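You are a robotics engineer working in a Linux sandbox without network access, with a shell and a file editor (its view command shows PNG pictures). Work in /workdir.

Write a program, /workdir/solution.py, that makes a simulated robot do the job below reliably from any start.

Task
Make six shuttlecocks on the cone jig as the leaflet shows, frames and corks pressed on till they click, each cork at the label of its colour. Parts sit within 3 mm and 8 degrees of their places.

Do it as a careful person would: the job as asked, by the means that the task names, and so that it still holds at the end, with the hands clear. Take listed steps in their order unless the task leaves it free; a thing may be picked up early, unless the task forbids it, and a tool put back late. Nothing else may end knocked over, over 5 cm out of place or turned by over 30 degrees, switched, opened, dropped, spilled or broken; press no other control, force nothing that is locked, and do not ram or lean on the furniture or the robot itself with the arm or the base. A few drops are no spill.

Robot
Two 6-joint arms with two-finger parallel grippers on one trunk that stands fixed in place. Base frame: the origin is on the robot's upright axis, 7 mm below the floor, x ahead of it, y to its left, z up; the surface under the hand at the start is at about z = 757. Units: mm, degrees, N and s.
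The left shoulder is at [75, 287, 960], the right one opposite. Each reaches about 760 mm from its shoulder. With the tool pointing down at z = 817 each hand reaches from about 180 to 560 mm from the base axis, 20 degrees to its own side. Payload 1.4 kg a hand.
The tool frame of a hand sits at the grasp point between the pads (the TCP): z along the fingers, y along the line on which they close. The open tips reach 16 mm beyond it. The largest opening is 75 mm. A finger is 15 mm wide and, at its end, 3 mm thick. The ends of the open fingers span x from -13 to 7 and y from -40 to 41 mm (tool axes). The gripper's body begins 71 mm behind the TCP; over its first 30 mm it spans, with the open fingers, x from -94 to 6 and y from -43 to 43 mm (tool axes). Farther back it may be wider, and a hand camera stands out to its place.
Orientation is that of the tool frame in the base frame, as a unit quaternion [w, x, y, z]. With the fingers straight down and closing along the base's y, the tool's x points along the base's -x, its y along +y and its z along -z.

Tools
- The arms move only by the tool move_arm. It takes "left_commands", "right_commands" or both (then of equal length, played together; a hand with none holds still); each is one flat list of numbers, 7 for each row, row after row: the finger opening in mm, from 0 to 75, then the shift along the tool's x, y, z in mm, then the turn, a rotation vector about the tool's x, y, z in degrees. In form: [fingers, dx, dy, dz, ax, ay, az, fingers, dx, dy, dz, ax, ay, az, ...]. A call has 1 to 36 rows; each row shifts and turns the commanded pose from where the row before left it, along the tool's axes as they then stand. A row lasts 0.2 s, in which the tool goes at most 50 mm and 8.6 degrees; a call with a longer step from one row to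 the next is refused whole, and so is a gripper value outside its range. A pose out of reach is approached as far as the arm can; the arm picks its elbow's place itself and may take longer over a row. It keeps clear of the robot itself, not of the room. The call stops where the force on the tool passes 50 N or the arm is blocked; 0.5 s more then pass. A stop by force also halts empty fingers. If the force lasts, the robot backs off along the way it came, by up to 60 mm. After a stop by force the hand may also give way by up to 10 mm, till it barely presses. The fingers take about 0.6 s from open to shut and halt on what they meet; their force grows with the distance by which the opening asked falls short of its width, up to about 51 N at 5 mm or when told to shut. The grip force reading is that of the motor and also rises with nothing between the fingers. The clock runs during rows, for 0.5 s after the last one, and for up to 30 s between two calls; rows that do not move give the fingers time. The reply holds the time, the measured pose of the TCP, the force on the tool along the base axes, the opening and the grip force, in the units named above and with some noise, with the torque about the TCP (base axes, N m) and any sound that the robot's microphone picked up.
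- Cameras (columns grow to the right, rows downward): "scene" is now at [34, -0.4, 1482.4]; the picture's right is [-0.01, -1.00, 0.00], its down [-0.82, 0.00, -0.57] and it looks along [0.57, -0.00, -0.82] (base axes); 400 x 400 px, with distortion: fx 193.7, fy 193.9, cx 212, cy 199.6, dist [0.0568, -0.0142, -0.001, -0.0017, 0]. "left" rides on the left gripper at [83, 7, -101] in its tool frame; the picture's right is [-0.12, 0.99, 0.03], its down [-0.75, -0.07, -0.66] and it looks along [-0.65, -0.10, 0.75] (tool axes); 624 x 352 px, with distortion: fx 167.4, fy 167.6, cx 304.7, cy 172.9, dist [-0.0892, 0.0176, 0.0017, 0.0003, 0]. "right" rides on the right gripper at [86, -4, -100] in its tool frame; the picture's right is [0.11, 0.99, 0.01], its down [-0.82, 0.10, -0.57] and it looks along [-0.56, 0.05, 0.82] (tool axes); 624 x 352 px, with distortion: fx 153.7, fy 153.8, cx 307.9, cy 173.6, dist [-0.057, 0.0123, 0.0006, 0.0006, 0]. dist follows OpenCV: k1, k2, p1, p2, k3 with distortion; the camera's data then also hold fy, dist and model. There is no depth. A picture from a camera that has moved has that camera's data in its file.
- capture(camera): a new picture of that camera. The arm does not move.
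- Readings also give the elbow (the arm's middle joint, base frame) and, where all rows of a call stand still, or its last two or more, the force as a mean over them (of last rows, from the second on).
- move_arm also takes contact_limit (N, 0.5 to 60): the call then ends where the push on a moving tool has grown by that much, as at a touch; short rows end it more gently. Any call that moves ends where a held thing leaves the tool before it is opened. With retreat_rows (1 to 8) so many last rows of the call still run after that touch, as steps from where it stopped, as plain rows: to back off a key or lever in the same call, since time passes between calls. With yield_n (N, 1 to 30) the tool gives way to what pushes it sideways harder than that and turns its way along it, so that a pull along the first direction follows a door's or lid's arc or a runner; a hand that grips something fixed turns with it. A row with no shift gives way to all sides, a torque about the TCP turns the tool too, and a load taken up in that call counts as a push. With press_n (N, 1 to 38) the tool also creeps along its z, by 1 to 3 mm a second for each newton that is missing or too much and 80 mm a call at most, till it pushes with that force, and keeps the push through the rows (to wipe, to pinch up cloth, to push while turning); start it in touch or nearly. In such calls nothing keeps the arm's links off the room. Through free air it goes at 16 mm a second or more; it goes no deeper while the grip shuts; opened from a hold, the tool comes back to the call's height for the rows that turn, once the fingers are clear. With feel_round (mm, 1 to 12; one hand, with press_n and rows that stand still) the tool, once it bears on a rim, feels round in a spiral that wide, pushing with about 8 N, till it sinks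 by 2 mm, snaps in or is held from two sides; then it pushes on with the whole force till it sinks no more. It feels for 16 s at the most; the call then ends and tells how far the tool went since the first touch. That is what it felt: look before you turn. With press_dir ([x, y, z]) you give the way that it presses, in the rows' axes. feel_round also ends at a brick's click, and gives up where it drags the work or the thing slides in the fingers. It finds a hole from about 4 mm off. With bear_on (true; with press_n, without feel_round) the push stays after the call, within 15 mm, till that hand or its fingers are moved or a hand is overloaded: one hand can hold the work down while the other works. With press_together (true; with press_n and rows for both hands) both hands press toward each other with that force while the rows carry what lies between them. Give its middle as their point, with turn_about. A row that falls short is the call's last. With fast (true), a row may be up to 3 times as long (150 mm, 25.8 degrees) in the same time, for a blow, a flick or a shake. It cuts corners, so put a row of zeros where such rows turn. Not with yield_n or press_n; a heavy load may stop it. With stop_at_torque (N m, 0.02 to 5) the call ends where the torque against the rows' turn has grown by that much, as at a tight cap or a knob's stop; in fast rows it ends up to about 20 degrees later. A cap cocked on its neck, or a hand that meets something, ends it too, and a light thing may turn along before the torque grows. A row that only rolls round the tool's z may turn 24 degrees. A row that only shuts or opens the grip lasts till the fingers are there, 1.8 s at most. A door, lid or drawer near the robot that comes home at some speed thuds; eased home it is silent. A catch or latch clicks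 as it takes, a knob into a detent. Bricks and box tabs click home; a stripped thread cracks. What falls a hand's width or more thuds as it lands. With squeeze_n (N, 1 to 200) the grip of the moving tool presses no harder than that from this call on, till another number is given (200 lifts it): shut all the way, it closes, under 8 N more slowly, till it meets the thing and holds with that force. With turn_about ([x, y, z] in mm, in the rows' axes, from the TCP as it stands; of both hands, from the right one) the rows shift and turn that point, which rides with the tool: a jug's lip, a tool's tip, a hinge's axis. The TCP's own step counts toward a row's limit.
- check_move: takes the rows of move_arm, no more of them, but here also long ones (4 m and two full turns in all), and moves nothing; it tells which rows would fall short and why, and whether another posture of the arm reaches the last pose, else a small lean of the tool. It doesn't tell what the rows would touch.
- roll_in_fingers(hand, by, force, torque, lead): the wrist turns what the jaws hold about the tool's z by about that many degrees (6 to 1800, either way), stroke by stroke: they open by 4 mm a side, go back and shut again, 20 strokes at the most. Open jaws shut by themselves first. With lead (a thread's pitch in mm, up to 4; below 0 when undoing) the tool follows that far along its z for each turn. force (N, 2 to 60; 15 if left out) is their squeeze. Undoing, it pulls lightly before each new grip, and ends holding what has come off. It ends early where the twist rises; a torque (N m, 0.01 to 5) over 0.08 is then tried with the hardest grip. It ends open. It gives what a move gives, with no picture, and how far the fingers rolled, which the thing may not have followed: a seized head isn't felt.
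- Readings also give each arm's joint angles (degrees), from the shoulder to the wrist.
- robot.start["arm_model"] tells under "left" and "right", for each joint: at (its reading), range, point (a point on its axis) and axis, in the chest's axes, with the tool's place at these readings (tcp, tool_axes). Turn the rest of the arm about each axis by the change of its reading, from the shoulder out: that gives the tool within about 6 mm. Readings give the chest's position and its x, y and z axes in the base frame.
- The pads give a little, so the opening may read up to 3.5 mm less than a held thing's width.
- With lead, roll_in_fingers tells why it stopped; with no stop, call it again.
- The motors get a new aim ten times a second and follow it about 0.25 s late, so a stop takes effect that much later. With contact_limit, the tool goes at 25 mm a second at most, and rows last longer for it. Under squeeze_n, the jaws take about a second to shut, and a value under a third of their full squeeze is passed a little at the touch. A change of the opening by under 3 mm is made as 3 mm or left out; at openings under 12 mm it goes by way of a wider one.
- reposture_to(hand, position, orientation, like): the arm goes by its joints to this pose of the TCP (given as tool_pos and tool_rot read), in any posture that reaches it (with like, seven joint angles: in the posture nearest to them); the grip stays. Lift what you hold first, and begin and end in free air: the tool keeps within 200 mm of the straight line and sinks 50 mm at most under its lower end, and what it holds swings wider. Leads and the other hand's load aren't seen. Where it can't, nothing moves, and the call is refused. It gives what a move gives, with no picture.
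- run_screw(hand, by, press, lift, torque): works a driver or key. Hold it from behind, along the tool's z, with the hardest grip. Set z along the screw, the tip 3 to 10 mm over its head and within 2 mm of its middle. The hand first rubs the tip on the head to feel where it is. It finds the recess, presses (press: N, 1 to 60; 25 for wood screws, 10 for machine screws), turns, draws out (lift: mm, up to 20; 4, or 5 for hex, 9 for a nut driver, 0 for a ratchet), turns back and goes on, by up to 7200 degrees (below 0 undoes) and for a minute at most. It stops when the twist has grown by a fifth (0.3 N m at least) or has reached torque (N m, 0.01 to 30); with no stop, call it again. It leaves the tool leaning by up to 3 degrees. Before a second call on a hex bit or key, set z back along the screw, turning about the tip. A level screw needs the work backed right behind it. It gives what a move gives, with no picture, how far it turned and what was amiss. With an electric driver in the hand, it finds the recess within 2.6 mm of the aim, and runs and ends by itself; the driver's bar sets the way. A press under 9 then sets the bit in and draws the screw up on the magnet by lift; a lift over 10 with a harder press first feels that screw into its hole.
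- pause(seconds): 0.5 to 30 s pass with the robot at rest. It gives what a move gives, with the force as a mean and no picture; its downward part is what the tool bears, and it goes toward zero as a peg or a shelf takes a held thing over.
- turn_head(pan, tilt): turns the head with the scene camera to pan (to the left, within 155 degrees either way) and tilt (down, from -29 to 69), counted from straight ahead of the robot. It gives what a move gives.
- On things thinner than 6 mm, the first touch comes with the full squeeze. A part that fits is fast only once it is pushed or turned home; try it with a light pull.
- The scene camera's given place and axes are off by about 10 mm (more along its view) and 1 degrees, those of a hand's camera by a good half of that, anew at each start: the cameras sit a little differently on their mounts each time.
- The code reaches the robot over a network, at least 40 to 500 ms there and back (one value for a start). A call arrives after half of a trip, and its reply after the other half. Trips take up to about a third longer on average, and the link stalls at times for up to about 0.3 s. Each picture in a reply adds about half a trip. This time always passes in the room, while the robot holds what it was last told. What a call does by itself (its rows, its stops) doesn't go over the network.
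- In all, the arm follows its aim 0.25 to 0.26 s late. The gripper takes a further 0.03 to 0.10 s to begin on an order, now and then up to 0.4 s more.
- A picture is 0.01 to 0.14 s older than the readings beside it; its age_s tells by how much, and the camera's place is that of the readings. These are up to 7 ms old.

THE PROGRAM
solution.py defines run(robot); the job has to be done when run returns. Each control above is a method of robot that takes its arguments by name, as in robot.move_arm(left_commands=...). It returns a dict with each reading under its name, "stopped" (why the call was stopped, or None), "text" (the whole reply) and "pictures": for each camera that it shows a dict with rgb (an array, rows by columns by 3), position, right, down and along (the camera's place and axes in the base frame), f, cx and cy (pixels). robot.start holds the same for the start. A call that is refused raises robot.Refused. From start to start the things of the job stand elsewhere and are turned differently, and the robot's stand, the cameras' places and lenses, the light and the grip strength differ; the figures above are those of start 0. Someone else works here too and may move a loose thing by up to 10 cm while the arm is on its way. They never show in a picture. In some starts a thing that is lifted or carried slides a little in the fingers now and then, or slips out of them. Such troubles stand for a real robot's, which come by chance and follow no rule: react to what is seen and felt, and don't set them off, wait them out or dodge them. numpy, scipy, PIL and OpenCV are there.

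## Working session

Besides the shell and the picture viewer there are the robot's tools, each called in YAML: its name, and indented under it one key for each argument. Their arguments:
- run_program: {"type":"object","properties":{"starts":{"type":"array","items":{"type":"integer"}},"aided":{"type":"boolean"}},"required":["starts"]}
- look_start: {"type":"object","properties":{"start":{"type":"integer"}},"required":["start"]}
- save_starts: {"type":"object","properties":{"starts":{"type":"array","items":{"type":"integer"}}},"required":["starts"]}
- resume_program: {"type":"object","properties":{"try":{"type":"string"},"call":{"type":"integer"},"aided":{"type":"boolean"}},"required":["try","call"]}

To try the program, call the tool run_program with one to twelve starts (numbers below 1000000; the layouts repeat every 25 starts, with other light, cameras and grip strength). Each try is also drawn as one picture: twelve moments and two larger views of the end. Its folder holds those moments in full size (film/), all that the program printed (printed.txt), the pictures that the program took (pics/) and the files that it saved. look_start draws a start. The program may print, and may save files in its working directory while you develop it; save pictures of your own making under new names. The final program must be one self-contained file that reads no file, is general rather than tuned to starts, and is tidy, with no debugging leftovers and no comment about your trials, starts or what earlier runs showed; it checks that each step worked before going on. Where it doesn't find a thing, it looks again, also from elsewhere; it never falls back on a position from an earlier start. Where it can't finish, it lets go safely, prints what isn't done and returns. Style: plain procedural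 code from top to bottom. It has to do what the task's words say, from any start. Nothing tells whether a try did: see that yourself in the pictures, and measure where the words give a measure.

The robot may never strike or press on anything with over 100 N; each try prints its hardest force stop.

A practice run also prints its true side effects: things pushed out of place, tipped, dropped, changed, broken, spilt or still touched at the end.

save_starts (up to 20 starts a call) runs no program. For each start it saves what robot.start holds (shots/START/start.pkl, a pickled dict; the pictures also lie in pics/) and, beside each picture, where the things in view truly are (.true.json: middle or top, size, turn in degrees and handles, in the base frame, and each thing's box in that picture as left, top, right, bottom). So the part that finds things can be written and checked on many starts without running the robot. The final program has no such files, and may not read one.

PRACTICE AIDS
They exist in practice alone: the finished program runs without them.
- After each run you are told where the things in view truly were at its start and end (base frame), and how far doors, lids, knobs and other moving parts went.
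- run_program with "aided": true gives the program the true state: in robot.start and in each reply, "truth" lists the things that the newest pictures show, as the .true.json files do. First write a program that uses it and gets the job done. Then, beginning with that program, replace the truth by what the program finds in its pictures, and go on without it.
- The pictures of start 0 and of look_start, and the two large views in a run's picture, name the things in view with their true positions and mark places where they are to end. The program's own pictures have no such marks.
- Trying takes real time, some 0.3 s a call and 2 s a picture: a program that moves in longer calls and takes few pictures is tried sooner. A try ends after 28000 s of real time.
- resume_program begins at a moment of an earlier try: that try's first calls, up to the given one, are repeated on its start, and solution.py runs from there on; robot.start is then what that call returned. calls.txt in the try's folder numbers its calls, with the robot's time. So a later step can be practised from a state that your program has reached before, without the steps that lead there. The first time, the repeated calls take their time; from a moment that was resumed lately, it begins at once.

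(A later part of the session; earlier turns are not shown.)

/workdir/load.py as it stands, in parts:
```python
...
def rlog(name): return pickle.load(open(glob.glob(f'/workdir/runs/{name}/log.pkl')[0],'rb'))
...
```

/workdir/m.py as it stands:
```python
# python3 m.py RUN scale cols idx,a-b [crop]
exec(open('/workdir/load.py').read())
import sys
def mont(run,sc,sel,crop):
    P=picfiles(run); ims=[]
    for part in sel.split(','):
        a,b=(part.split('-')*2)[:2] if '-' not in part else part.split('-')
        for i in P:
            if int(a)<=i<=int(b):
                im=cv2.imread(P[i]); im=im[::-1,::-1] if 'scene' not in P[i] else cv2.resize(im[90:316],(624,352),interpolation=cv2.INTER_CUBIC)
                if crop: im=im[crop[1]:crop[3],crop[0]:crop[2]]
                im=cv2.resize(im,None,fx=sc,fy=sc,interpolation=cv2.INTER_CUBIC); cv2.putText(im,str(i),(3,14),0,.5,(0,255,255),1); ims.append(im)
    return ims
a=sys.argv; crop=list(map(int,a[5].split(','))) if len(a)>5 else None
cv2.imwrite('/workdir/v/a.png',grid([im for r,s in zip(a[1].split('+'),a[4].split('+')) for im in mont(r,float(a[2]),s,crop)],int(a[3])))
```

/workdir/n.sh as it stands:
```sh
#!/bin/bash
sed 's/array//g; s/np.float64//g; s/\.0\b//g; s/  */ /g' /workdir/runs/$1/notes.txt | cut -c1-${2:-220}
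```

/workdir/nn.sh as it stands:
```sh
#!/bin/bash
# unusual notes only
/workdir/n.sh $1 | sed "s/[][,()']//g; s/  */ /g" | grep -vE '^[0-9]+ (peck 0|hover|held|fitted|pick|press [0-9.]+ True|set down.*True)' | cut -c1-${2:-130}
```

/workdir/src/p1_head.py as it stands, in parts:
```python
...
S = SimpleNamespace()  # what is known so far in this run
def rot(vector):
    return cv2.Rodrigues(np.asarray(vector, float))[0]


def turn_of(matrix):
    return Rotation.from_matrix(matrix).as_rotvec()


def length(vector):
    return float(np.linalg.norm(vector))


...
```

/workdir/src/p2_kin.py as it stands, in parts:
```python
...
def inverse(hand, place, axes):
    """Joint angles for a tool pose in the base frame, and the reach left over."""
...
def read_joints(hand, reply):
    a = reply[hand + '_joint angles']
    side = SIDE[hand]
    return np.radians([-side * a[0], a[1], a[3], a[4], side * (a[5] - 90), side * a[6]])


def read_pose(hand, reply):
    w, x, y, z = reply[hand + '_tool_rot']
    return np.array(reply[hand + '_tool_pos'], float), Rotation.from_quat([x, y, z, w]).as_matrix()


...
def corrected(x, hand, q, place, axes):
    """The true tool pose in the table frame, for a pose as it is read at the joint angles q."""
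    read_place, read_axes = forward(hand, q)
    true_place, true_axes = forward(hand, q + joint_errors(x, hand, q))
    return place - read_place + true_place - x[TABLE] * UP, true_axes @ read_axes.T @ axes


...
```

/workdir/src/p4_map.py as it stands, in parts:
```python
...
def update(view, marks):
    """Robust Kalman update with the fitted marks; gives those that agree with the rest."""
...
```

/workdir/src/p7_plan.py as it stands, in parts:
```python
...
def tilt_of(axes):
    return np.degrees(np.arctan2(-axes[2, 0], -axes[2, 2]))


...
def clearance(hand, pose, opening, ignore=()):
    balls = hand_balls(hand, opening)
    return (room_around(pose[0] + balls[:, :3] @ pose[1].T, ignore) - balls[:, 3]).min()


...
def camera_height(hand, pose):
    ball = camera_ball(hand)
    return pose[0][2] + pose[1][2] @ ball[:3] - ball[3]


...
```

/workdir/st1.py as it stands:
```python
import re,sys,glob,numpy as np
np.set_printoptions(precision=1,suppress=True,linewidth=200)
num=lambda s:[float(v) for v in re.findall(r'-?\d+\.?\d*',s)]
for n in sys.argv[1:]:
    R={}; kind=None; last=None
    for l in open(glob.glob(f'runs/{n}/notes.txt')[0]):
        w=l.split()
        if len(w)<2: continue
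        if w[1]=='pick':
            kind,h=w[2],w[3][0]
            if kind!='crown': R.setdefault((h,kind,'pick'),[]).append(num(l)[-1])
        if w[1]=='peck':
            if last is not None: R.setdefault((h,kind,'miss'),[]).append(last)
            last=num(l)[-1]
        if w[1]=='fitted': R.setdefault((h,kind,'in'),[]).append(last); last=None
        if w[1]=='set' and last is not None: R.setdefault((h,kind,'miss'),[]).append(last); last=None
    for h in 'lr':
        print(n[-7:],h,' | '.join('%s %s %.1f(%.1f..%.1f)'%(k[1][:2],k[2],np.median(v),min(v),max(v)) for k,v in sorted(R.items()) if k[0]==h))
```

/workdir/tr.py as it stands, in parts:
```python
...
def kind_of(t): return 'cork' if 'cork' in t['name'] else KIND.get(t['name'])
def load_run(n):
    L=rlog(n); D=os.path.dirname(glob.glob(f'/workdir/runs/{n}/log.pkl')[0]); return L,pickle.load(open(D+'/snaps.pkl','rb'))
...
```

run_program:
  starts: [3,18,19,23,9,10,11,12,13,14,15,17]
  aided: true

```text
start 3: the program ran to its end; ended at 1062 s after 483 calls; force stops 0; side effects: none; picture: runs/020_start3/film.png
truly, at the start (base frame, mm): feather crown middle [294.0, 140.0, 772.0], turned -115.0 degrees; feather crown middle [426.0, 286.0, 772.0], turned -79.0 degrees; feather crown middle [271.0, -124.0, 772.0], turned 162.0 degrees; feather crown middle [525.0, -184.0, 772.0], turned -84.0 degrees; feather crown middle [523.0, 257.0, 772.0], turned -169.0 degrees; feather crown middle [701.0, 335.0, 772.0], turned 60.0 degrees; nylon frame middle [336.0, -167.0, 772.0], turned -148.0 degrees; green-striped cork middle [622.0, -235.0, 764.0], turned -89.0 degrees; nylon frame middle [345.0, -271.0, 772.0], turned -161.0 degrees; green-striped cork middle [375.0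, -370.0, 764.0], turned 25.0 degrees; nylon frame middle [302.0, 259.0, 772.0], turned -115.0 degrees; blue-striped cork middle [359.0, -320.0, 764.0], turned -135.0 degrees; nylon frame middle [448.0, -307.0, 772.0], turned -74.0 degrees; blue-striped cork middle [268.0, -373.0, 764.0], turned 47.0 degrees; nylon frame middle [445.0, -156.0, 772.0], turned -2.0 degrees; red-striped cork middle [514.0, -438.0, 764.0], turned -115.0 degrees
truly, at the end (base frame, mm): feather crown middle [488.0, 72.0, 790.0], turned -173.0 degrees; feather crown middle [514.0, 118.0, 786.0], turned -93.0 degrees; feather crown middle [428.0, 119.0, 786.0], turned -138.0 degrees; feather crown middle [426.0, 28.0, 786.0], turned -60.0 degrees; feather crown middle [424.0, -62.0, 786.0], turned 146.0 degrees; feather crown middle [510.0, -64.0, 786.0], turned -17.0 degrees; nylon frame middle [477.0, 104.0, 782.0], turned -171.0 degrees; green-striped cork middle [428.0, 119.0, 845.0], turned -46.0 degrees; nylon frame middle [426.0, 28.0, 820.0], turned -125.0 degrees; green-striped cork middle [514.0, 118.0, 845.0], turned 127.0 degrees; nylon frame middle [428.0, 119.0, 820.0], turned -106.0 degrees; blue-striped cork middle [469.0, 127.0, 776.0], turned 178.0 degrees; nylon frame middle [424.0, -62.0, 820.0], turned -40.0 degrees; blue-striped cork middle [426.0, 28.0, 845.0], turned 137.0 degrees; nylon frame middle [510.0, -64.0, 820.0], turned 5.0 degrees; red-striped cork middle [424.0, -62.0, 845.0], turned -64.0 degrees

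start 18: the program ran to its end; ended at 1172 s after 534 calls; force stops 0; side effects: none; picture: runs/020_start18/film.png
truly, at the start (base frame, mm): feather crown middle [592.0, -169.0, 777.0], turned -169.0 degrees; feather crown middle [495.0, 383.0, 777.0], turned -54.0 degrees; feather crown middle [367.0, -147.0, 777.0], turned -129.0 degrees; feather crown middle [563.0, 267.0, 777.0], turned 132.0 degrees; feather crown middle [687.0, 84.0, 777.0], turned 169.0 degrees; feather crown middle [697.0, 333.0, 777.0], turned -10.0 degrees; nylon frame middle [363.0, 229.0, 778.0], turned 165.0 degrees; green-striped cork middle [663.0, -190.0, 768.0], turned -20.0 degrees; nylon frame middle [380.0, -239.0, 778.0], turned -108.0 degrees; green-striped cork middle [424.0, -410.0, 768.0], turned 40.0 degrees; nylon frame middle [334.0, -10.0, 778.0], turned -106.0 degrees; blue-striped cork middle [475.0, -323.0, 768.0], turned -3.0 degrees; nylon frame middle [459.0, -120.0, 778.0], turned -34.0 degrees; blue-striped cork middle [332.0, -282.0, 768.0], turned -38.0 degrees; nylon frame middle [360.0, 76.0, 778.0], turned -19.0 degrees; red-striped cork middle [391.0, -311.0, 768.0], turned 119.0 degrees
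truly, at the end (base frame, mm): feather crown middle [585.0, -48.0, 793.0], turned -154.0 degrees; feather crown middle [497.0, 62.0, 793.0], turned -95.0 degrees; feather crown middle [600.0, 157.0, 793.0], turned -87.0 degrees; feather crown middle [593.0, 55.0, 793.0], turned 111.0 degrees; feather crown middle [489.0, -41.0, 793.0], turned 136.0 degrees; feather crown middle [504.0, 165.0, 793.0], turned -31.0 degrees; nylon frame middle [504.0, 165.0, 832.0], turned 160.0 degrees; green-striped cork middle [504.0, 165.0, 861.0], turned 46.0 degrees; nylon frame middle [489.0, -41.0, 832.0], turned -88.0 degrees; green-striped cork middle [600.0, 157.0, 861.0], turned 135.0 degrees; nylon frame middle [600.0, 157.0, 832.0], turned -72.0 degrees; blue-striped cork middle [497.0, 62.0, 861.0], turned 39.0 degrees; nylon frame middle [593.0, 55.0, 832.0], turned -11.0 degrees; blue-striped cork middle [593.0, 55.0, 861.0], turned 3.0 degrees; nylon frame middle [497.0, 62.0, 832.0], turned -12.0 degrees; red-striped cork middle [585.0, -48.0, 861.0], turned 146.0 degrees

start 19: the program ran to its end; ended at 1077 s after 469 calls; force stops 0; side effects: none; picture: runs/020_start19/film.png
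truly, at the start (base frame, mm): feather crown middle [347.0, 135.0, 781.0], turned 136.0 degrees; feather crown middle [286.0, 444.0, 781.0], turned 16.0 degrees; feather crown middle [447.0, 326.0, 781.0], turned 13.0 degrees; feather crown middle [335.0, 275.0, 781.0], turned 158.0 degrees; feather crown middle [564.0, 335.0, 781.0], turned 17.0 degrees; feather crown middle [646.0, 428.0, 781.0], turned -127.0 degrees; nylon frame middle [377.0, -87.0, 781.0], turned -57.0 degrees; green-striped cork middle [754.0, -156.0, 772.0], turned 155.0 degrees; nylon frame middle [356.0, -148.0, 781.0], turned 163.0 degrees; green-striped cork middle [578.0, -229.0, 772.0], turned -69.0 degrees; nylon frame middle [459.0, -83.0, 781.0], turned 137.0 degrees; blue-striped cork middle [491.0, -339.0, 772.0], turned 150.0 degrees; nylon frame middle [434.0, -179.0, 781.0], turned -98.0 degrees; blue-striped cork middle [728.0, -223.0, 772.0], turned -44.0 degrees; nylon frame middle [535.0, -80.0, 781.0], turned -157.0 degrees; red-striped cork middle [410.0, -249.0, 772.0], turned 157.0 degrees
truly, at the end (base frame, mm): feather crown middle [467.0, 11.0, 796.0], turned 132.0 degrees; feather crown middle [552.0, 120.0, 796.0], turned -35.0 degrees; feather crown middle [543.0, 220.0, 796.0], turned -7.0 degrees; feather crown middle [458.0, 111.0, 796.0], turned 141.0 degrees; feather crown middle [448.0, 210.0, 796.0], turned 1.0 degrees; feather crown middle [561.0, 20.0, 796.0], turned -164.0 degrees; nylon frame middle [543.0, 220.0, 834.0], turned -17.0 degrees; green-striped cork middle [448.0, 210.0, 862.0], turned -133.0 degrees; nylon frame middle [448.0, 210.0, 834.0], turned -146.0 degrees; green-striped cork middle [543.0, 220.0, 862.0], turned 10.0 degrees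; nylon frame middle [552.0, 120.0, 834.0], turned 162.0 degrees; blue-striped cork middle [458.0, 111.0, 862.0], turned -164.0 degrees; nylon frame middle [467.0, 11.0, 834.0], turned -79.0 degrees; blue-striped cork middle [552.0, 120.0, 862.0], turned 21.0 degrees; nylon frame middle [458.0, 111.0, 834.0], turned -137.0 degrees; red-striped cork middle [467.0, 11.0, 862.0], turned -174.0 degrees

start 23: the program ran to its end; ended at 1192 s after 538 calls; force stops 0; side effects: none; picture: runs/020_start23/film.png
truly, at the start (base frame, mm): feather crown middle [724.0, -52.0, 764.0], turned -44.0 degrees; feather crown middle [287.0, 431.0, 764.0], turned 154.0 degrees; feather crown middle [560.0, -196.0, 764.0], turned 118.0 degrees; feather crown middle [510.0, -82.0, 764.0], turned -80.0 degrees; feather crown middle [496.0, 318.0, 764.0], turned -39.0 degrees; feather crown middle [500.0, 424.0, 764.0], turned 55.0 degrees; nylon frame middle [435.0, -97.0, 764.0], turned -29.0 degrees; green-striped cork middle [693.0, -326.0, 756.0], turned 50.0 degrees; nylon frame middle [348.0, -124.0, 764.0], turned -21.0 degrees; green-striped cork middle [476.0, -206.0, 756.0], turned 11.0 degrees; nylon frame middle [289.0, 314.0, 764.0], turned -73.0 degrees; blue-striped cork middle [656.0, -266.0, 756.0], turned -76.0 degrees; nylon frame middle [357.0, 140.0, 764.0], turned -176.0 degrees; blue-striped cork middle [541.0, -287.0, 756.0], turned -73.0 degrees; nylon frame middle [573.0, -123.0, 764.0], turned -159.0 degrees; red-striped cork middle [720.0, -196.0, 756.0], turned -152.0 degrees
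truly, at the end (base frame, mm): feather crown middle [469.0, 199.0, 779.0], turned 11.0 degrees; feather crown middle [560.0, 207.0, 779.0], turned 111.0 degrees; feather crown middle [485.0, 8.0, 779.0], turned 130.0 degrees; feather crown middle [567.0, 112.0, 779.0], turned -58.0 degrees; feather crown middle [575.0, 17.0, 779.0], turned -74.0 degrees; feather crown middle [478.0, 103.0, 779.0], turned 18.0 degrees; nylon frame middle [567.0, 112.0, 815.0], turned -2.0 degrees; green-striped cork middle [560.0, 207.0, 842.0], turned 136.0 degrees; nylon frame middle [575.0, 17.0, 815.0], turned 9.0 degrees; green-striped cork middle [469.0, 199.0, 842.0], turned 77.0 degrees; nylon frame middle [560.0, 207.0, 815.0], turned -86.0 degrees; blue-striped cork middle [567.0, 112.0, 842.0], turned -7.0 degrees; nylon frame middle [469.0, 199.0, 815.0], turned -160.0 degrees; blue-striped cork middle [478.0, 103.0, 842.0], turned -30.0 degrees; nylon frame middle [485.0, 8.0, 815.0], turned -143.0 degrees; red-striped cork middle [575.0, 17.0, 842.0], turned -83.0 degrees

start 9: the program ran to its end; ended at 1159 s after 499 calls; force stops 0; side effects: none; picture: runs/020_start9/film.png
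truly, at the start (base frame, mm): feather crown middle [290.0, -154.0, 770.0], turned 32.0 degrees; feather crown middle [353.0, 319.0, 770.0], turned 171.0 degrees; feather crown middle [556.0, 183.0, 770.0], turned 94.0 degrees; feather crown middle [467.0, 324.0, 770.0], turned -31.0 degrees; feather crown middle [450.0, -303.0, 770.0], turned 142.0 degrees; feather crown middle [669.0, 317.0, 770.0], turned -117.0 degrees; nylon frame middle [272.0, -34.0, 770.0], turned -68.0 degrees; green-striped cork middle [574.0, -368.0, 762.0], turned -45.0 degrees; nylon frame middle [326.0, 228.0, 770.0], turned 121.0 degrees; green-striped cork middle [516.0, -332.0, 762.0], turned -109.0 degrees; nylon frame middle [430.0, -159.0, 770.0], turned -88.0 degrees; blue-striped cork middle [578.0, -414.0, 762.0], turned 37.0 degrees; nylon frame middle [441.0, 242.0, 770.0], turned -4.0 degrees; blue-striped cork middle [326.0, -356.0, 762.0], turned 96.0 degrees; nylon frame middle [551.0, -187.0, 770.0], turned -109.0 degrees; red-striped cork middle [238.0, -350.0, 762.0], turned 136.0 degrees
truly, at the end (base frame, mm): feather crown middle [508.0, -96.0, 783.0], turned 25.0 degrees; feather crown middle [529.0, 81.0, 783.0], turned 142.0 degrees; feather crown middle [435.0, 3.0, 783.0], turned 72.0 degrees; feather crown middle [446.0, 92.0, 783.0], turned -63.0 degrees; feather crown middle [424.0, -85.0, 783.0], turned 171.0 degrees; feather crown middle [518.0, -7.0, 783.0], turned -145.0 degrees; nylon frame middle [508.0, -96.0, 817.0], turned -95.0 degrees; green-striped cork middle [529.0, 81.0, 842.0], turned 2.0 degrees; nylon frame middle [529.0, 81.0, 817.0], turned 112.0 degrees; green-striped cork middle [446.0, 92.0, 842.0], turned -60.0 degrees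; nylon frame middle [435.0, 3.0, 817.0], turned -71.0 degrees; blue-striped cork middle [435.0, 3.0, 842.0], turned 88.0 degrees; nylon frame middle [446.0, 92.0, 817.0], turned -25.0 degrees; blue-striped cork middle [518.0, -7.0, 842.0], turned 141.0 degrees; nylon frame middle [518.0, -7.0, 817.0], turned -90.0 degrees; red-striped cork middle [508.0, -96.0, 842.0], turned -114.0 degrees

start 10: the program ran to its end; ended at 1146 s after 494 calls; force stops 0; side effects: none; picture: runs/020_start10/film.png
truly, at the start (base frame, mm): feather crown middle [342.0, 79.0, 769.0], turned -45.0 degrees; feather crown middle [698.0, -304.0, 769.0], turned -63.0 degrees; feather crown middle [537.0, 240.0, 769.0], turned 14.0 degrees; feather crown middle [642.0, 210.0, 769.0], turned 118.0 degrees; feather crown middle [671.0, -177.0, 769.0], turned 28.0 degrees; feather crown middle [363.0, 214.0, 769.0], turned 56.0 degrees; nylon frame middle [306.0, -156.0, 769.0], turned -113.0 degrees; green-striped cork middle [540.0, -363.0, 760.0], turned 23.0 degrees; nylon frame middle [370.0, -195.0, 769.0], turned -13.0 degrees; green-striped cork middle [313.0, -384.0, 760.0], turned 24.0 degrees; nylon frame middle [467.0, -189.0, 769.0], turned -78.0 degrees; blue-striped cork middle [444.0, -410.0, 760.0], turned 52.0 degrees; nylon frame middle [493.0, -278.0, 769.0], turned -45.0 degrees; blue-striped cork middle [602.0, -393.0, 760.0], turned 175.0 degrees; nylon frame middle [323.0, -62.0, 769.0], turned -132.0 degrees; red-striped cork middle [384.0, -362.0, 760.0], turned 38.0 degrees
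truly, at the end (base frame, mm): feather crown middle [557.0, -95.0, 784.0], turned -84.0 degrees; feather crown middle [464.0, -87.0, 784.0], turned -36.0 degrees; feather crown middle [481.0, 108.0, 784.0], turned -3.0 degrees; feather crown middle [566.0, 3.0, 784.0], turned 84.0 degrees; feather crown middle [473.0, 11.0, 784.0], turned 54.0 degrees; feather crown middle [573.0, 101.0, 784.0], turned 49.0 degrees; nylon frame middle [473.0, 11.0, 821.0], turned -85.0 degrees; green-striped cork middle [481.0, 108.0, 848.0], turned 74.0 degrees; nylon frame middle [566.0, 3.0, 821.0], turned 16.0 degrees; green-striped cork middle [573.0, 101.0, 848.0], turned 116.0 degrees; nylon frame middle [557.0, -95.0, 821.0], turned -72.0 degrees; blue-striped cork middle [566.0, 3.0, 848.0], turned 97.0 degrees; nylon frame middle [464.0, -87.0, 821.0], turned -20.0 degrees; blue-striped cork middle [473.0, 11.0, 848.0], turned -139.0 degrees; nylon frame middle [481.0, 108.0, 821.0], turned -103.0 degrees; red-striped cork middle [464.0, -87.0, 848.0], turned 77.0 degrees

start 11: the program ran to its end; ended at 1213 s after 532 calls; force stops 0; side effects: none; picture: runs/020_start11/film.png
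truly, at the start (base frame, mm): feather crown middle [530.0, -193.0, 762.0], turned -136.0 degrees; feather crown middle [585.0, 270.0, 762.0], turned -133.0 degrees; feather crown middle [610.0, -181.0, 762.0], turned -167.0 degrees; feather crown middle [423.0, 412.0, 762.0], turned -5.0 degrees; feather crown middle [440.0, 335.0, 762.0], turned -145.0 degrees; feather crown middle [595.0, 390.0, 762.0], turned -135.0 degrees; nylon frame middle [341.0, -72.0, 762.0], turned -58.0 degrees; green-striped cork middle [577.0, -297.0, 754.0], turned -179.0 degrees; nylon frame middle [382.0, -209.0, 762.0], turned 42.0 degrees; green-striped cork middle [461.0, -279.0, 754.0], turned -100.0 degrees; nylon frame middle [586.0, -100.0, 762.0], turned -52.0 degrees; blue-striped cork middle [389.0, -384.0, 754.0], turned -170.0 degrees; nylon frame middle [448.0, -148.0, 762.0], turned 63.0 degrees; blue-striped cork middle [518.0, -384.0, 754.0], turned 137.0 degrees; nylon frame middle [352.0, 318.0, 762.0], turned -177.0 degrees; red-striped cork middle [664.0, -367.0, 754.0], turned 156.0 degrees
truly, at the end (base frame, mm): feather crown middle [477.0, -15.0, 776.0], turned -123.0 degrees; feather crown middle [473.0, 78.0, 776.0], turned -158.0 degrees; feather crown middle [564.0, -11.0, 776.0], turned -147.0 degrees; feather crown middle [560.0, 81.0, 776.0], turned -44.0 degrees; feather crown middle [556.0, 173.0, 776.0], turned -161.0 degrees; feather crown middle [468.0, 170.0, 776.0], turned -159.0 degrees; nylon frame middle [556.0, 173.0, 811.0], turned -18.0 degrees; green-striped cork middle [468.0, 170.0, 837.0], turned -101.0 degrees; nylon frame middle [477.0, -15.0, 811.0], turned 59.0 degrees; green-striped cork middle [556.0, 173.0, 837.0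], turned -20.0 degrees; nylon frame middle [473.0, 78.0, 811.0], turned -31.0 degrees; blue-striped cork middle [560.0, 81.0, 837.0], turned -83.0 degrees; nylon frame middle [564.0, -11.0, 811.0], turned 74.0 degrees; blue-striped cork middle [473.0, 78.0, 837.0], turned -169.0 degrees; nylon frame middle [560.0, 81.0, 811.0], turned 158.0 degrees; red-striped cork middle [564.0, -11.0, 837.0], turned -167.0 degrees

start 12: the program ran to its end; ended at 966 s after 452 calls; force stops 0; side effects: none; picture: runs/020_start12/film.png
truly, at the start (base frame, mm): feather crown middle [414.0, 243.0, 768.0], turned -161.0 degrees; feather crown middle [294.0, 144.0, 768.0], turned 63.0 degrees; feather crown middle [305.0, 333.0, 768.0], turned -126.0 degrees; feather crown middle [658.0, 326.0, 768.0], turned -31.0 degrees; feather crown middle [538.0, 284.0, 768.0], turned -24.0 degrees; feather crown middle [654.0, -297.0, 768.0], turned 160.0 degrees; nylon frame middle [305.0, -67.0, 769.0], turned -127.0 degrees; green-striped cork middle [272.0, -237.0, 760.0], turned -64.0 degrees; nylon frame middle [291.0, -186.0, 769.0], turned 86.0 degrees; green-striped cork middle [420.0, -356.0, 760.0], turned -57.0 degrees; nylon frame middle [527.0, 367.0, 769.0], turned -16.0 degrees; blue-striped cork middle [419.0, -445.0, 760.0], turned 65.0 degrees; nylon frame middle [472.0, -254.0, 769.0], turned 167.0 degrees; blue-striped cork middle [269.0, -288.0, 760.0], turned -49.0 degrees; nylon frame middle [567.0, -73.0, 769.0], turned 128.0 degrees; red-striped cork middle [315.0, -454.0, 760.0], turned 121.0 degrees
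truly, at the end (base frame, mm): feather crown middle [418.0, 129.0, 782.0], turned -175.0 degrees; feather crown middle [485.0, -62.0, 782.0], turned 29.0 degrees; feather crown middle [408.0, 37.0, 782.0], turned -167.0 degrees; feather crown middle [504.0, 120.0, 782.0], turned -45.0 degrees; feather crown middle [494.0, 29.0, 782.0], turned -50.0 degrees; feather crown middle [399.0, -54.0, 782.0], turned -159.0 degrees; nylon frame middle [504.0, 120.0, 817.0], turned -93.0 degrees; green-striped cork middle [504.0, 120.0, 842.0], turned -19.0 degrees; nylon frame middle [399.0, -54.0, 817.0], turned 95.0 degrees; green-striped cork middle [418.0, 129.0, 842.0], turned 2.0 degrees; nylon frame middle [494.0, 29.0, 817.0], turned -55.0 degrees; blue-striped cork middle [494.0, 29.0, 842.0], turned 125.0 degrees; nylon frame middle [408.0, 37.0, 817.0], turned -154.0 degrees; blue-striped cork middle [408.0, 37.0, 842.0], turned -58.0 degrees; nylon frame middle [418.0, 129.0, 817.0], turned 156.0 degrees; red-striped cork middle [399.0, -54.0, 842.0], turned -172.0 degrees

start 13: the program ran to its end; ended at 1167 s after 543 calls; force stops 0; side effects: none; picture: runs/020_start13/film.png
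truly, at the start (base frame, mm): feather crown middle [261.0, 22.0, 759.0], turned -91.0 degrees; feather crown middle [595.0, -160.0, 759.0], turned 15.0 degrees; feather crown middle [367.0, 308.0, 759.0], turned -11.0 degrees; feather crown middle [277.0, 414.0, 759.0], turned 3.0 degrees; feather crown middle [279.0, 307.0, 759.0], turned -153.0 degrees; feather crown middle [503.0, 391.0, 759.0], turned -127.0 degrees; nylon frame middle [284.0, -64.0, 759.0], turned -112.0 degrees; green-striped cork middle [488.0, -223.0, 751.0], turned 155.0 degrees; nylon frame middle [315.0, -124.0, 759.0], turned 12.0 degrees; green-striped cork middle [500.0, -142.0, 751.0], turned 22.0 degrees; nylon frame middle [463.0, -78.0, 759.0], turned -13.0 degrees; blue-striped cork middle [457.0, -278.0, 751.0], turned 17.0 degrees; nylon frame middle [376.0, -125.0, 759.0], turned 151.0 degrees; blue-striped cork middle [397.0, -281.0, 751.0], turned -121.0 degrees; nylon frame middle [540.0, -60.0, 759.0], turned 46.0 degrees; red-striped cork middle [353.0, -213.0, 751.0], turned 102.0 degrees
truly, at the end (base frame, mm): feather crown middle [496.0, 19.0, 773.0], turned -71.0 degrees; feather crown middle [402.0, 100.0, 773.0], turned 48.0 degrees; feather crown middle [477.0, 199.0, 773.0], turned -35.0 degrees; feather crown middle [411.0, 10.0, 773.0], turned -54.0 degrees; feather crown middle [393.0, 191.0, 773.0], turned -172.0 degrees; feather crown middle [487.0, 109.0, 773.0], turned -161.0 degrees; nylon frame middle [496.0, 19.0, 808.0], turned -87.0 degrees; green-striped cork middle [477.0, 199.0, 832.0], turned -121.0 degrees; nylon frame middle [487.0, 109.0, 808.0], turned 48.0 degrees; green-striped cork middle [393.0, 191.0, 832.0], turned 57.0 degrees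; nylon frame middle [411.0, 10.0, 808.0], turned -1.0 degrees; blue-striped cork middle [487.0, 109.0, 832.0], turned 57.0 degrees; nylon frame middle [477.0, 199.0, 808.0], turned -173.0 degrees; blue-striped cork middle [402.0, 100.0, 832.0], turned -74.0 degrees; nylon frame middle [402.0, 100.0, 808.0], turned 69.0 degrees; red-striped cork middle [411.0, 10.0, 832.0], turned 127.0 degrees

start 14: the program ran to its end; ended at 1110 s after 497 calls; force stops 0; side effects: none; picture: runs/020_start14/film.png
truly, at the start (base frame, mm): feather crown middle [428.0, -192.0, 781.0], turned 93.0 degrees; feather crown middle [633.0, -244.0, 781.0], turned -66.0 degrees; feather crown middle [452.0, 275.0, 781.0], turned -127.0 degrees; feather crown middle [558.0, 386.0, 781.0], turned 74.0 degrees; feather crown middle [632.0, -120.0, 781.0], turned 25.0 degrees; feather crown middle [332.0, 122.0, 781.0], turned -81.0 degrees; nylon frame middle [363.0, -1.0, 781.0], turned -128.0 degrees; green-striped cork middle [401.0, -354.0, 772.0], turned 22.0 degrees; nylon frame middle [333.0, -171.0, 781.0], turned -133.0 degrees; green-striped cork middle [573.0, -336.0, 772.0], turned -49.0 degrees; nylon frame middle [512.0, -112.0, 781.0], turned 137.0 degrees; blue-striped cork middle [374.0, -293.0, 772.0], turned -98.0 degrees; nylon frame middle [273.0, 394.0, 781.0], turned 155.0 degrees; blue-striped cork middle [424.0, -264.0, 772.0], turned -79.0 degrees; nylon frame middle [634.0, 262.0, 781.0], turned 80.0 degrees; red-striped cork middle [694.0, -173.0, 772.0], turned -61.0 degrees
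truly, at the end (base frame, mm): feather crown middle [473.0, -26.0, 797.0], turned 109.0 degrees; feather crown middle [464.0, 76.0, 797.0], turned -33.0 degrees; feather crown middle [560.0, 84.0, 797.0], turned -149.0 degrees; feather crown middle [455.0, 179.0, 797.0], turned 47.0 degrees; feather crown middle [569.0, -19.0, 797.0], turned 32.0 degrees; feather crown middle [552.0, 186.0, 797.0], turned -65.0 degrees; nylon frame middle [464.0, 76.0, 836.0], turned -112.0 degrees; green-striped cork middle [552.0, 186.0, 864.0], turned 113.0 degrees; nylon frame middle [473.0, -26.0, 836.0], turned -128.0 degrees; green-striped cork middle [455.0, 179.0, 864.0], turned 34.0 degrees; nylon frame middle [569.0, -19.0, 836.0], turned 144.0 degrees; blue-striped cork middle [560.0, 84.0, 864.0], turned -27.0 degrees; nylon frame middle [552.0, 186.0, 836.0], turned 117.0 degrees; blue-striped cork middle [464.0, 76.0, 864.0], turned -42.0 degrees; nylon frame middle [560.0, 84.0, 836.0], turned 58.0 degrees; red-striped cork middle [569.0, -19.0, 864.0], turned -59.0 degrees

start 15: the program ran to its end; ended at 1251 s after 488 calls; force stops 0; side effects: none; picture: runs/020_start15/film.png
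truly, at the start (base frame, mm): feather crown middle [330.0, 58.0, 778.0], turned -109.0 degrees; feather crown middle [527.0, -150.0, 778.0], turned -4.0 degrees; feather crown middle [537.0, 249.0, 778.0], turned 59.0 degrees; feather crown middle [456.0, 399.0, 778.0], turned -62.0 degrees; feather crown middle [622.0, 259.0, 778.0], turned -12.0 degrees; feather crown middle [390.0, -253.0, 778.0], turned -37.0 degrees; nylon frame middle [392.0, -171.0, 778.0], turned 173.0 degrees; green-striped cork middle [353.0, -354.0, 769.0], turned -126.0 degrees; nylon frame middle [353.0, 324.0, 778.0], turned -119.0 degrees; green-striped cork middle [488.0, -445.0, 769.0], turned -79.0 degrees; nylon frame middle [362.0, 189.0, 778.0], turned 10.0 degrees; blue-striped cork middle [464.0, -388.0, 769.0], turned 23.0 degrees; nylon frame middle [498.0, -244.0, 778.0], turned -161.0 degrees; blue-striped cork middle [515.0, -302.0, 769.0], turned -165.0 degrees; nylon frame middle [661.0, -124.0, 778.0], turned -24.0 degrees; red-striped cork middle [614.0, -266.0, 769.0], turned -155.0 degrees
truly, at the end (base frame, mm): feather crown middle [585.0, 156.0, 793.0], turned -81.0 degrees; feather crown middle [591.0, -42.0, 793.0], turned 3.0 degrees; feather crown middle [495.0, 54.0, 793.0], turned 34.0 degrees; feather crown middle [491.0, 153.0, 793.0], turned -86.0 degrees; feather crown middle [588.0, 57.0, 793.0], turned -32.0 degrees; feather crown middle [498.0, -44.0, 793.0], turned -13.0 degrees; nylon frame middle [588.0, 57.0, 831.0], turned -158.0 degrees; green-striped cork middle [585.0, 156.0, 858.0], turned -39.0 degrees; nylon frame middle [585.0, 156.0, 831.0], turned -140.0 degrees; green-striped cork middle [491.0, 153.0, 858.0], turned 12.0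 degrees; nylon frame middle [491.0, 153.0, 831.0], turned 15.0 degrees; blue-striped cork middle [588.0, 57.0, 858.0], turned 120.0 degrees; nylon frame middle [498.0, -44.0, 831.0], turned -134.0 degrees; blue-striped cork middle [495.0, 54.0, 858.0], turned -126.0 degrees; nylon frame middle [495.0, 54.0, 831.0], turned -5.0 degrees; red-striped cork middle [591.0, -42.0, 858.0], turned -132.0 degrees

start 17: the program ran to its end; ended at 1220 s after 536 calls; force stops 0; side effects: none; picture: runs/020_start17/film.png
truly, at the start (base frame, mm): feather crown middle [584.0, 373.0, 779.0], turned -56.0 degrees; feather crown middle [409.0, 388.0, 779.0], turned -66.0 degrees; feather crown middle [497.0, -238.0, 779.0], turned -157.0 degrees; feather crown middle [554.0, 250.0, 779.0], turned -106.0 degrees; feather crown middle [687.0, 306.0, 779.0], turned 106.0 degrees; feather crown middle [418.0, 255.0, 779.0], turned -143.0 degrees; nylon frame middle [362.0, -110.0, 779.0], turned 101.0 degrees; green-striped cork middle [522.0, -353.0, 770.0], turned -113.0 degrees; nylon frame middle [390.0, 91.0, 779.0], turned -65.0 degrees; green-striped cork middle [587.0, -361.0, 770.0], turned -25.0 degrees; nylon frame middle [494.0, -156.0, 779.0], turned -93.0 degrees; blue-striped cork middle [427.0, -295.0, 770.0], turned -10.0 degrees; nylon frame middle [417.0, -214.0, 779.0], turned -32.0 degrees; blue-striped cork middle [316.0, -157.0, 770.0], turned 78.0 degrees; nylon frame middle [643.0, -207.0, 779.0], turned 123.0 degrees; red-striped cork middle [481.0, -329.0, 770.0], turned 136.0 degrees
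truly, at the end (base frame, mm): feather crown middle [617.0, 142.0, 795.0], turned -77.0 degrees; feather crown middle [507.0, 50.0, 795.0], turned -109.0 degrees; feather crown middle [594.0, -61.0, 795.0], turned -141.0 degrees; feather crown middle [518.0, 153.0, 795.0], turned -121.0 degrees; feather crown middle [604.0, 41.0, 795.0], turned 78.0 degrees; feather crown middle [496.0, -52.0, 795.0], turned -175.0 degrees; nylon frame middle [518.0, 153.0, 834.0], turned 138.0 degrees; green-striped cork middle [617.0, 142.0, 863.0], turned -28.0 degrees; nylon frame middle [617.0, 142.0, 834.0], turned -50.0 degrees; green-striped cork middle [518.0, 153.0, 863.0], turned 60.0 degrees; nylon frame middle [507.0, 50.0, 834.0], turned -72.0 degrees; blue-striped cork middle [507.0, 50.0, 863.0], turned 28.0 degrees; nylon frame middle [604.0, 41.0, 834.0], turned -5.0 degrees; blue-striped cork middle [604.0, 41.0, 863.0], turned 114.0 degrees; nylon frame middle [594.0, -61.0, 834.0], turned 137.0 degrees; red-striped cork middle [594.0, -61.0, 863.0], turned 164.0 degrees
```

```bash
cd /workdir; for s in 3 18 19 23 9 10 11 12 13 14 15 17; do echo "== $s: $(./nn.sh 020_start$s 70 | grep -v END | sed 's/HELD UNFIT \([^ ]*\).*/UNFIT \1/' | paste -sd';')"; done; python3 st1.py 020_start{3,18,9,17} | cut -c1-170
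```

```text
== 3: 134 peck 1 -1.7 0.2 2.9;138 peck 2 2.3 -0.5 8.4;142 peck 3 -2.1 -0.7 3.2
== 18: 82 SLID 0.75;100 UNFIT 0.13;497 peck 1 -0.9 -0.9 1.3
== 19: 27 OVERVIEW crown lost 2 450. 330.;42 SLID 4.00;64 SLID 1.00;67 peck 1 1.5 -0.5 2.1;405 SLID 1.75;426 BAD WIDTH 43.30;446 set down 320. -80. 0. False
== 23: 74 UNFIT 0.38
== 9: 64 OVERVIEW crown lost 2 671.9 314.7;305 peck 1 -2.4 -1.2 3.2;309 peck 2 1.1 -0.1 6.1;313 peck 3 -1.4 -0.1 3. ;397 peck 1 0.6 -1.5 5.7;405 peck 2 2. -0.4 5.7;413 peck 3 -3.9 -1.2 1.9
== 10: 27 OVERVIEW crown lost 2 651.7 213.3;41 REACH;43 REACH;44 REACH;121 SLID 1.75;126 peck 1 -1.1 -0.2 2.4
== 11: 24 OVERVIEW frame lost 0 0. 0.;42 OVERVIEW frame lost 0 0. 0.;47 OVERVIEW crown lost 2 592.7 392.3;133 peck 1 -0.3 -0.6 6.3;136 SLID 0.75;137 peck 2 2. -1.5 1.7;154 SLID 2.25
== 12: 
== 13: 27 OVERVIEW crown lost 2 377.6 305.4;144 peck 1 -0.5 0.2 2.9;148 peck 2 0. -0.2 2.8;152 peck 3 -0.5 -0.3 3. ;156 peck 4 -0.4 0.6 2.8;162 peck 5 -0.6 -1.1 2.8;168 peck 6 -0.6 0. 3.1;174 peck 7 0.3 -1.1 2.8;178 peck 8 1.1 -0.6 3.5;182 peck 9 -2.6 0.3 7.5;183 SLID 0.75;188 peck 10 0.2 1.2 2.2;210 peck 1 -0.8 0.6 2.6;214 peck 2 0.2 0.9 2.7;218 peck 3 -2. 0.4 2.7;222 peck 4 0.2 0.9 2.8;226 peck 5 -1.5 -0.4 2.6;227 SLID 0.75;230 peck 6 -1.9 0.6 1.8
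== 14: 
== 15: 24 OVERVIEW frame lost 0 0. 0.;42 OVERVIEW frame lost 0 0. 0.;62 peck 1 2. 0.4 0.5;65 OVERVIEW frame lost 0 0. 0.;84 OVERVIEW frame lost 0 0. 0. cork standing 5 620.1 -172.7;304 peck 1 -1.6 1.2 1.5
== 17: 243 peck 1 -0.7 -0.2 2.8;247 peck 2 0.4 0.2 2.6;322 peck 1 -1.2 0.3 1.2;355 peck 1 0.8 -0.5 5.3;359 peck 2 2. -0.2 5.4;363 peck 3 -4.1 -0.3 1.7;507 peck 1 1. 0.3 5.6;511 peck 2 2.2 -0.1 5.3;517 peck 3 -0.3 0.5 5.5;521 peck 4 1.6 0.8 6. ;525 peck 5 -2.1 -0.5 1.3
_start3 l co in 2.0(2.0..2.0) | co pick -0.3(-0.3..-0.3) | cr in 1.0(0.3..3.2) | cr miss 2.9(2.7..8.4) | fr in 1.8(1.1..2.2) | fr pick 0.5(-0.5..0.9)
_start3 r co in 1.9(1.1..2.4) | co pick -0.8(-1.2..-0.3) | cr in 0.9(0.6..1.2) | fr in 2.2(1.6..2.2) | fr pick -0.1(-0.5..-0.0)
start18 l co in 1.4(1.3..1.6) | co pick -1.0(-1.7..-0.8) | cr in 0.5(-0.5..2.1) | fr in 1.4(1.2..1.7) | fr pick -0.1(-0.4..0.2)
start18 r co in 1.3(1.2..2.0) | co miss 5.2(5.2..5.2) | co pick -1.3(-1.4..-1.2) | cr in 0.2(-0.2..0.7) | fr in 1.2(1.0..1.4) | fr pick -0.6(-0.7..-0.5)
_start9 l cr in 1.0(-0.2..1.4) | fr in 1.6(1.6..1.6) | fr pick 0.7(0.6..0.8)
_start9 r co in 1.9(1.5..2.3) | co miss 5.7(5.4..5.7) | co pick -0.6(-0.7..-0.5) | cr in 1.0(0.4..1.6) | fr in 1.7(1.0..3.0) | fr miss 3.2(2.8..6.1) | fr pick 0.2(-0.3..0
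start17 l co in 1.7(1.5..1.8) | co miss 5.4(5.3..5.8) | co pick -1.2(-1.3..-1.1) | cr in 0.1(-0.7..2.0) | fr in 1.6(1.5..2.6) | fr miss 2.8(2.7..2.8) | fr pick -0.5(-0.9.
start17 r co in 1.2(0.8..1.3) | co miss 5.5(5.2..6.0) | co pick -1.3(-1.5..-0.9) | cr in 0.7(0.7..0.7) | fr in 1.5(1.4..1.8) | fr pick -0.7(-1.0..-0.2)
```

```bash
cd /workdir && ./n.sh 020_start3 | sed -n '/^\[1[2-4][0-9]\]/p' | cut -c1-80;  ./n.sh 020_start3 | grep -E "fitted .* 45.00 0.00"; python3 - <<'E'
exec(open('/workdir/tr.py').read().split("if __name__")[0])
L,SN=load_run('020_start3'); prev=None
for i,(n,kw,d) in enumerate(L):
    T=[(kind_of(t),[int(v) for v in t['centre']],t['tilt']) for t in d.get('truth') or [] if kind_of(t) and t['tilt']>8]
    if n=='capture' and T and T!=prev: print(i,T); prev=T
E
```

```text
[121] pick crown left 12 [ 270.1 -120.4] off [-0.2 1.5 -1.3]
[124] held 0.47 [-2.3 -0.5 -0.2]
[129] hover [-0.2 0.5 9.6]
[130] peck 0 [-0.2 -0.1 2.7]
[133] hover [-0.4 0.5 9.5]
[134] peck 1 [-1.7 0.2 2.9]
[137] hover [1.2 0.4 9.2]
[138] peck 2 [ 2.3 -0.5 8.4]
[141] hover [-2. -0.4 9. ]
[142] peck 3 [-2.1 -0.7 3.2]
[145] fitted crown -45.00 95.00 [(0.65)]
[62] fitted crown 45.00 0.00 [(0.64)]
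[237] fitted frame 45.00 0.00 [(0.62)]
[359] fitted cork 45.00 0.00 [(0.53)]
468 [('crown', [488, 72, 790], 104), ('frame', [477, 104, 782], 104), ('cork', [469, 127, 776], 104)]
```

```bash
cd /workdir && ./n.sh 020_start3 | sed -n '/^\[3[5-9][0-9]\]/p;/^\[4[0-9][0-9]\]/p' | grep -vE "hover|held|peck" | cut -c1-70; python3 - <<'E'
exec(open('/workdir/tr.py').read().split("if __name__")[0])
L,SN=load_run('020_start3'); o=[]
for i,(n,kw,d) in enumerate(L):
    T=[(kind_of(t)[:2],int(t['centre'][2]),int(t['tilt'])) for t in d.get('truth') or [] if kind_of(t) and length(np.array(t['centre'][:2])-[512,26])<25]
    if i>=355 and n=='capture': o.append('%d%s:%s'%(i,kw['camera'][0],T[0] if T else ''))
print(' '.join(o).replace("'",''))
E
```

```text
[355] press 24.00 True [ -5. -1.4 -10.2] [2.72, 1.86, 24.35] 0.00 None
[359] fitted cork 45.00 0.00 [(0.53)]
[364] pick cork right 12 [ 376.3 -365.6] off [-1.3 0.7 -0.3]
[375] set down [280. -40. 0.] True
[381] pick cork left 12 [279.3 -42.8] off [-0.6 0.9 -0.3]
[400] press 24.00 True [-2.4 1. -7.2] [-0.02, -0.18, 23.63] 0.00 None
[404] fitted cork 45.00 95.00 [(0.73)]
[410] pick cork right 12 [ 514.8 -432.5] off [-0.8 0.9 -0.8]
[427] press 24.00 True [-3.7 -0.7 -6.3] [-0.87, -0.08, 23.54] 0.00 Non
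[431] fitted cork -45.00 -95.00 [(0.69)]
[436] pick cork right 12 [ 268.7 -368.8] off [-1.7 0.8 -0.8]
[451] press 24.00 True [-3.2 -0.7 -8.5] [-0.68, -0.14, 23.64] 0.00 Non
[455] fitted cork -45.00 0.00 [(0.67)]
[462] pick cork right 24 [ 621.8 -227.9] off [-4.3 -1.6 -1.2]
[478] press 21.00 True [-4.9 -3. -9.1] [0.64, 0.75, 21.91] 0.00 None
[482] fitted cork -45.00 95.00 [(0.55)]
[483] END 873.11 56.65
359r:(cr, 786, 0) 361r:(cr, 786, 0) 363r:(cr, 786, 0) 367r:(cr, 786, 0) 370r:(cr, 786, 0) 375r:(cr, 786, 0) 378l:(cr, 786, 0) 380l:(cr, 786, 0) 384l:(cr, 786, 0) 387l:(cr, 786, 0) 389l:(cr, 786, 0) 391l:(cr, 786, 0) 393l:(cr, 786, 0) 404l:(cr, 786, 0) 407r:(cr, 786, 0) 409r:(cr, 786, 0) 413r:(cr, 786, 0) 416r:(cr, 786, 0) 418r:(cr, 786, 0) 420r:(cr, 786, 0) 431r:(cr, 786, 0) 433r:(cr, 786, 0) 435r:(cr, 786, 0) 439r:(cr, 786, 0) 442r:(cr, 786, 0) 444r:(cr, 786, 0) 455r:(cr, 786, 0) 457r:(cr, 786, 0) 459r:(cr, 786, 0) 461r:(cr, 786, 0) 465r:(cr, 786, 0) 468r: 470r: 472r: 482r:
```

```bash
cd /workdir && cat > t38.py <<'E'
exec(open('/workdir/tr.py').read().split("if __name__")[0])
n,i0,i1=sys.argv[1],int(sys.argv[2]),int(sys.argv[3]); L,SN=load_run(n); vars(S).update(pickle.loads(SN[i0])); h=L[i0][1]['camera']; p,R=S.aim[h]
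for i in range(i0+1,i1+1):
    for r in np.reshape(L[i][1][h+'_commands'],(-1,7)):
        p=p+R@r[1:4]; R=R@rot(np.radians(r[4:]))
        if length(r[1:4])>9:
            q,sp=inverse(h,p,R); P=corrected(S.x,h,q,p,R); print(i,P[0].round(),'tilt %.0f cam %.0f clear %.0f spare %.0f'%(tilt_of(P[1]),camera_height(h,P),clearance(h,P,26),sp),np.degrees(q).round())
    print('read-aim',read_pose(h,L[i][2])[0]-p)
E
python3 t38.py 020_start3 465 467 | head -24
```

```text
read-aim [-11.4  -2.7 -18.5]
467 [ 612. -231.   75.] tilt 23 cam 123 clear 21 spare 27 [ 7. 59. 51. 46. -1.  4.]
467 [ 608. -232.  109.] tilt 23 cam 158 clear 32 spare 22 [ 7. 57. 47. 51. -1.  4.]
467 [ 604. -233.  143.] tilt 23 cam 192 clear 50 spare 14 [ 7. 56. 41. 59. -1.  4.]
467 [ 599. -196.  143.] tilt 23 cam 191 clear 49 spare 15 [11. 56. 41. 58. -1.  4.]
467 [ 591. -160.  143.] tilt 23 cam 191 clear 50 spare 16 [15. 56. 42. 57. -1.  4.]
467 [ 581. -125.  143.] tilt 24 cam 190 clear 64 spare 16 [19. 55. 43. 57. -1.  4.]
467 [568. -90. 143.] tilt 24 cam 189 clear 51 spare 17 [23. 55. 43. 56. -1.  4.]
467 [553. -57. 143.] tilt 24 cam 189 clear 39 spare 17 [27. 55. 43. 56. -1.  4.]
467 [536. -24. 143.] tilt 25 cam 188 clear 39 spare 18 [30. 55. 44. 55. -1.  4.]
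467 [517.   8. 143.] tilt 25 cam 188 clear 27 spare 18 [34. 54. 44. 55. -1.  4.]
467 [496.  38. 143.] tilt 25 cam 187 clear 27 spare 19 [38. 54. 45. 54. -1.  4.]
467 [473.  67. 143.] tilt 25 cam 186 clear 32 spare 19 [42. 54. 45. 54. -0.  4.]
467 [447.  94. 143.] tilt 23 cam 192 clear 44 spare 7 [46. 60. 32. 63. -0.  4.]
467 [421. 119. 143.] tilt 23 cam 192 clear 44 spare 7 [50. 60. 33. 62. -0.  4.]
467 [420. 119. 121.] tilt 23 cam 169 clear 21 spare 15 [50. 58. 41. 56. -1.  4.]
467 [424. 117. 124.] tilt 23 cam 172 clear 25 spare 15 [49. 58. 42. 55. -1.  3.]
467 [418. 121. 118.] tilt 23 cam 167 clear 18 spare 14 [50. 59. 41. 56. -0.  4.]
467 [423. 117. 124.] tilt 23 cam 172 clear 24 spare 15 [49. 58. 42. 55. -1.  3.]
read-aim [ -3.4   0.4 -16.9]
```

```bash
cd /workdir && cat > t39.py <<'E'
exec(open('/workdir/tr.py').read().split("if __name__")[0])
def gaps(n):
    L,SN=load_run(n); I=sorted(SN); out=[]
    for a,b in zip(I,I[1:]):
        st=pickle.loads(SN[a]); h=L[a][1]['camera']
        if h=='scene' or a<24: continue
        p,R=st['aim'][h]
        for i in range(a+1,b):
            if h+'_commands' not in L[i][1]: break
            rows=np.reshape(L[i][1][h+'_commands'],(-1,7))
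            for r in rows: p=p+R@r[1:4]; R=R@rot(np.radians(r[4:]))
            rp,rR=read_pose(h,L[i][2]); out.append((i,len(rows),rp-p,np.degrees(turn_of(rR@R.T)),inverse(h,p,R)[1],np.linalg.norm(rows[:,1:4].sum(0)),np.degrees(read_joints(h,L[i][2])),i==b-1))
    return L,out
if __name__=='__main__':
    L,out=gaps(sys.argv[1])
    for o in out:
        if int(sys.argv[2])<=o[0]<=int(sys.argv[3]): print(*o[:4],'spare %.0f'%o[4],o[6],L[o[0]][2]['text'].split('\n')[0][:60])
E
python3 t39.py 020_start3 452 471
```

```text
452 5 [ 0.6  0.9 -1.8] [ 0.2  0.  -0.1] spare 34 [42.7 52.7 55.7 58.5 -0.1  3.8] t: 990.2
453 3 [ 0.2  0.6 -2.2] [ 0.2  0.  -0.1] spare 34 [42.8 52.6 55.9 58.4 -0.1  3.8] t: 991.7
454 6 [ 0.5  0.3 -1.3] [ 0.3 -0.   0. ] spare 19 [42.7 52.6 45.6 68.5 -0.1  3.8] t: 993.6
456 27 [ 8.5  2.  17.3] [ 0.8 -2.6  0.3] spare 28 [ 7.2 60.  51.2 40.6 -0.3  4.2] t: 1000.5
458 20 [2.  0.5 5. ] [ 0.4 -0.7  0. ] spare 31 [ 7.3 61.8 53.6 38.3 -0.6  4.2] t: 1005.4
460 17 [0.6 0.4 2.3] [ 0.2 -0.2  0.1] spare 31 [ 7.4 62.2 53.5 38.6 -0.7  4.2] t: 1009.7
462 19 [ 0.4 -1.1  5.1] [-0.3 -0.2 -0.3] spare 33 [ 7.5 63.9 55.2 36.4 -1.4  4. ] t: 1014.4
463 3 [ 0.1 -0.5  5.2] [-0.  -0.2 -0.4] spare 33 [ 7.4 63.8 55.4 36.3 -1.1  3.9] t: 1016.7
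464 3 [ 0.1 -0.6  5.1] [-0.  -0.2 -0.4] spare 33 [ 7.4 63.8 55.5 36.2 -1.1  3.9] t: 1017.9
466 5 [-11.4  -2.7 -18.5] [-0.7  3.  -0.3] spare 30 [ 7.4 63.6 53.7 41.3 -1.7  3.9] t: 1019.8
467 29 [ -3.4   0.4 -16.9] [-0.7  2.8 -0.4] spare 15 [49.5 61.6 38.  57.8  0.8  2.9] t: 1026.2
469 19 [-1.6 -0.2 -0.2] [-0.5  0.4 -0.1] spare 19 [49.9 58.4 43.9 53.4 -0.8  3.5] t: 1032.4
471 19 [-0.7 -0.3 -0.2] [-0.2 -0.  -0. ] spare 19 [49.8 58.1 44.6 52.5 -0.9  3.7] t: 1038.1
```

```bash
cd /workdir && cat > t40.py <<'E'
exec(open('/workdir/t39.py').read().split("if __name__=='__main__':\n    L,out")[0])
for n in sys.argv[1:]:
    L,out=gaps(n); F=[o for o in out if o[1]>=15 and o[7]]; e=np.array([length(o[2]) for o in F])
    print(n[4:],'med %.1f p90 %.1f'%(np.median(e),np.percentile(e,90)),' '.join('%d:%+.0f(q%.0f,%.0f)'%(o[0],o[2][2],o[6][1],o[6][2]) for o in F if length(o[2])>9))
E
python3 t40.py 020_start{3,18,19,23,9,10,11,12,13,14,15,17} | cut -c1-200
```

```text
start3 med 0.9 p90 2.0 456:+17(q60,51) 467:-17(q62,38)
start18 med 1.2 p90 3.1 
start19 med 0.9 p90 2.1 
start23 med 1.3 p90 2.9 
start9 med 1.3 p90 2.9 
start10 med 1.2 p90 2.6 41:+12(q-19,162)
start11 med 1.3 p90 2.6 
start12 med 1.0 p90 2.3 
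start13 med 0.9 p90 1.7 
start14 med 1.0 p90 2.6 
start15 med 1.0 p90 2.6 
start17 med 1.2 p90 3.0 
```

```bash
cd /workdir && python3 - <<'E'
exec(open('/workdir/load.py').read())
L=rlog('020_start3')
for i in (454,456,458,460,462,464,466,467,469):
    d=L[i][2]; print(i,d['right_contact_force'],d['right_moment'],d['right_joint angles'],[l[:80] for l in d['text'].split('\n') if not l.startswith(('left','right','t:','chest','head'))])
E
python3 m.py 020_start3 1 2 455,457,459,465
```

```text
454 [-0.9, -0.8, -0.6] [0.01, 0.01, -0.02] [42.7, 52.6, 0.0, 45.6, 68.5, 90.1, -3.8] []
456 [-1.7, -0.3, 2.6] [0.18, -0.34, 0.06] [7.2, 60.0, 0.0, 51.2, 40.6, 90.3, -4.2] []
458 [-2.4, -0.1, 4.1] [0.28, -0.4, 0.09] [7.3, 61.8, 0.0, 53.6, 38.3, 90.6, -4.2] []
460 [-1.8, -0.8, 4.5] [0.19, -0.34, 0.07] [7.4, 62.2, 0.0, 53.5, 38.6, 90.7, -4.2] []
462 [2.0, 1.1, 8.0] [0.21, -0.02, 0.03] [7.5, 63.9, 0.0, 55.2, 36.4, 91.4, -4.0] []
464 [-1.7, 0.6, 7.8] [0.08, 0.18, 0.04] [7.4, 63.8, 0.0, 55.5, 36.2, 91.1, -3.9] []
466 [-3.7, 0.2, 0.0] [0.03, -0.04, 0.02] [7.4, 63.6, 0.0, 53.7, 41.3, 91.7, -3.9] []
467 [2.0, 1.4, 1.3] [0.0, -0.04, -0.04] [49.5, 61.6, 0.0, 38.0, 57.8, 89.2, -2.9] []
469 [-1.2, -0.7, -0.2] [0.0, 0.01, -0.01] [49.9, 58.4, 0.0, 43.9, 53.4, 90.8, -3.5] []
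```

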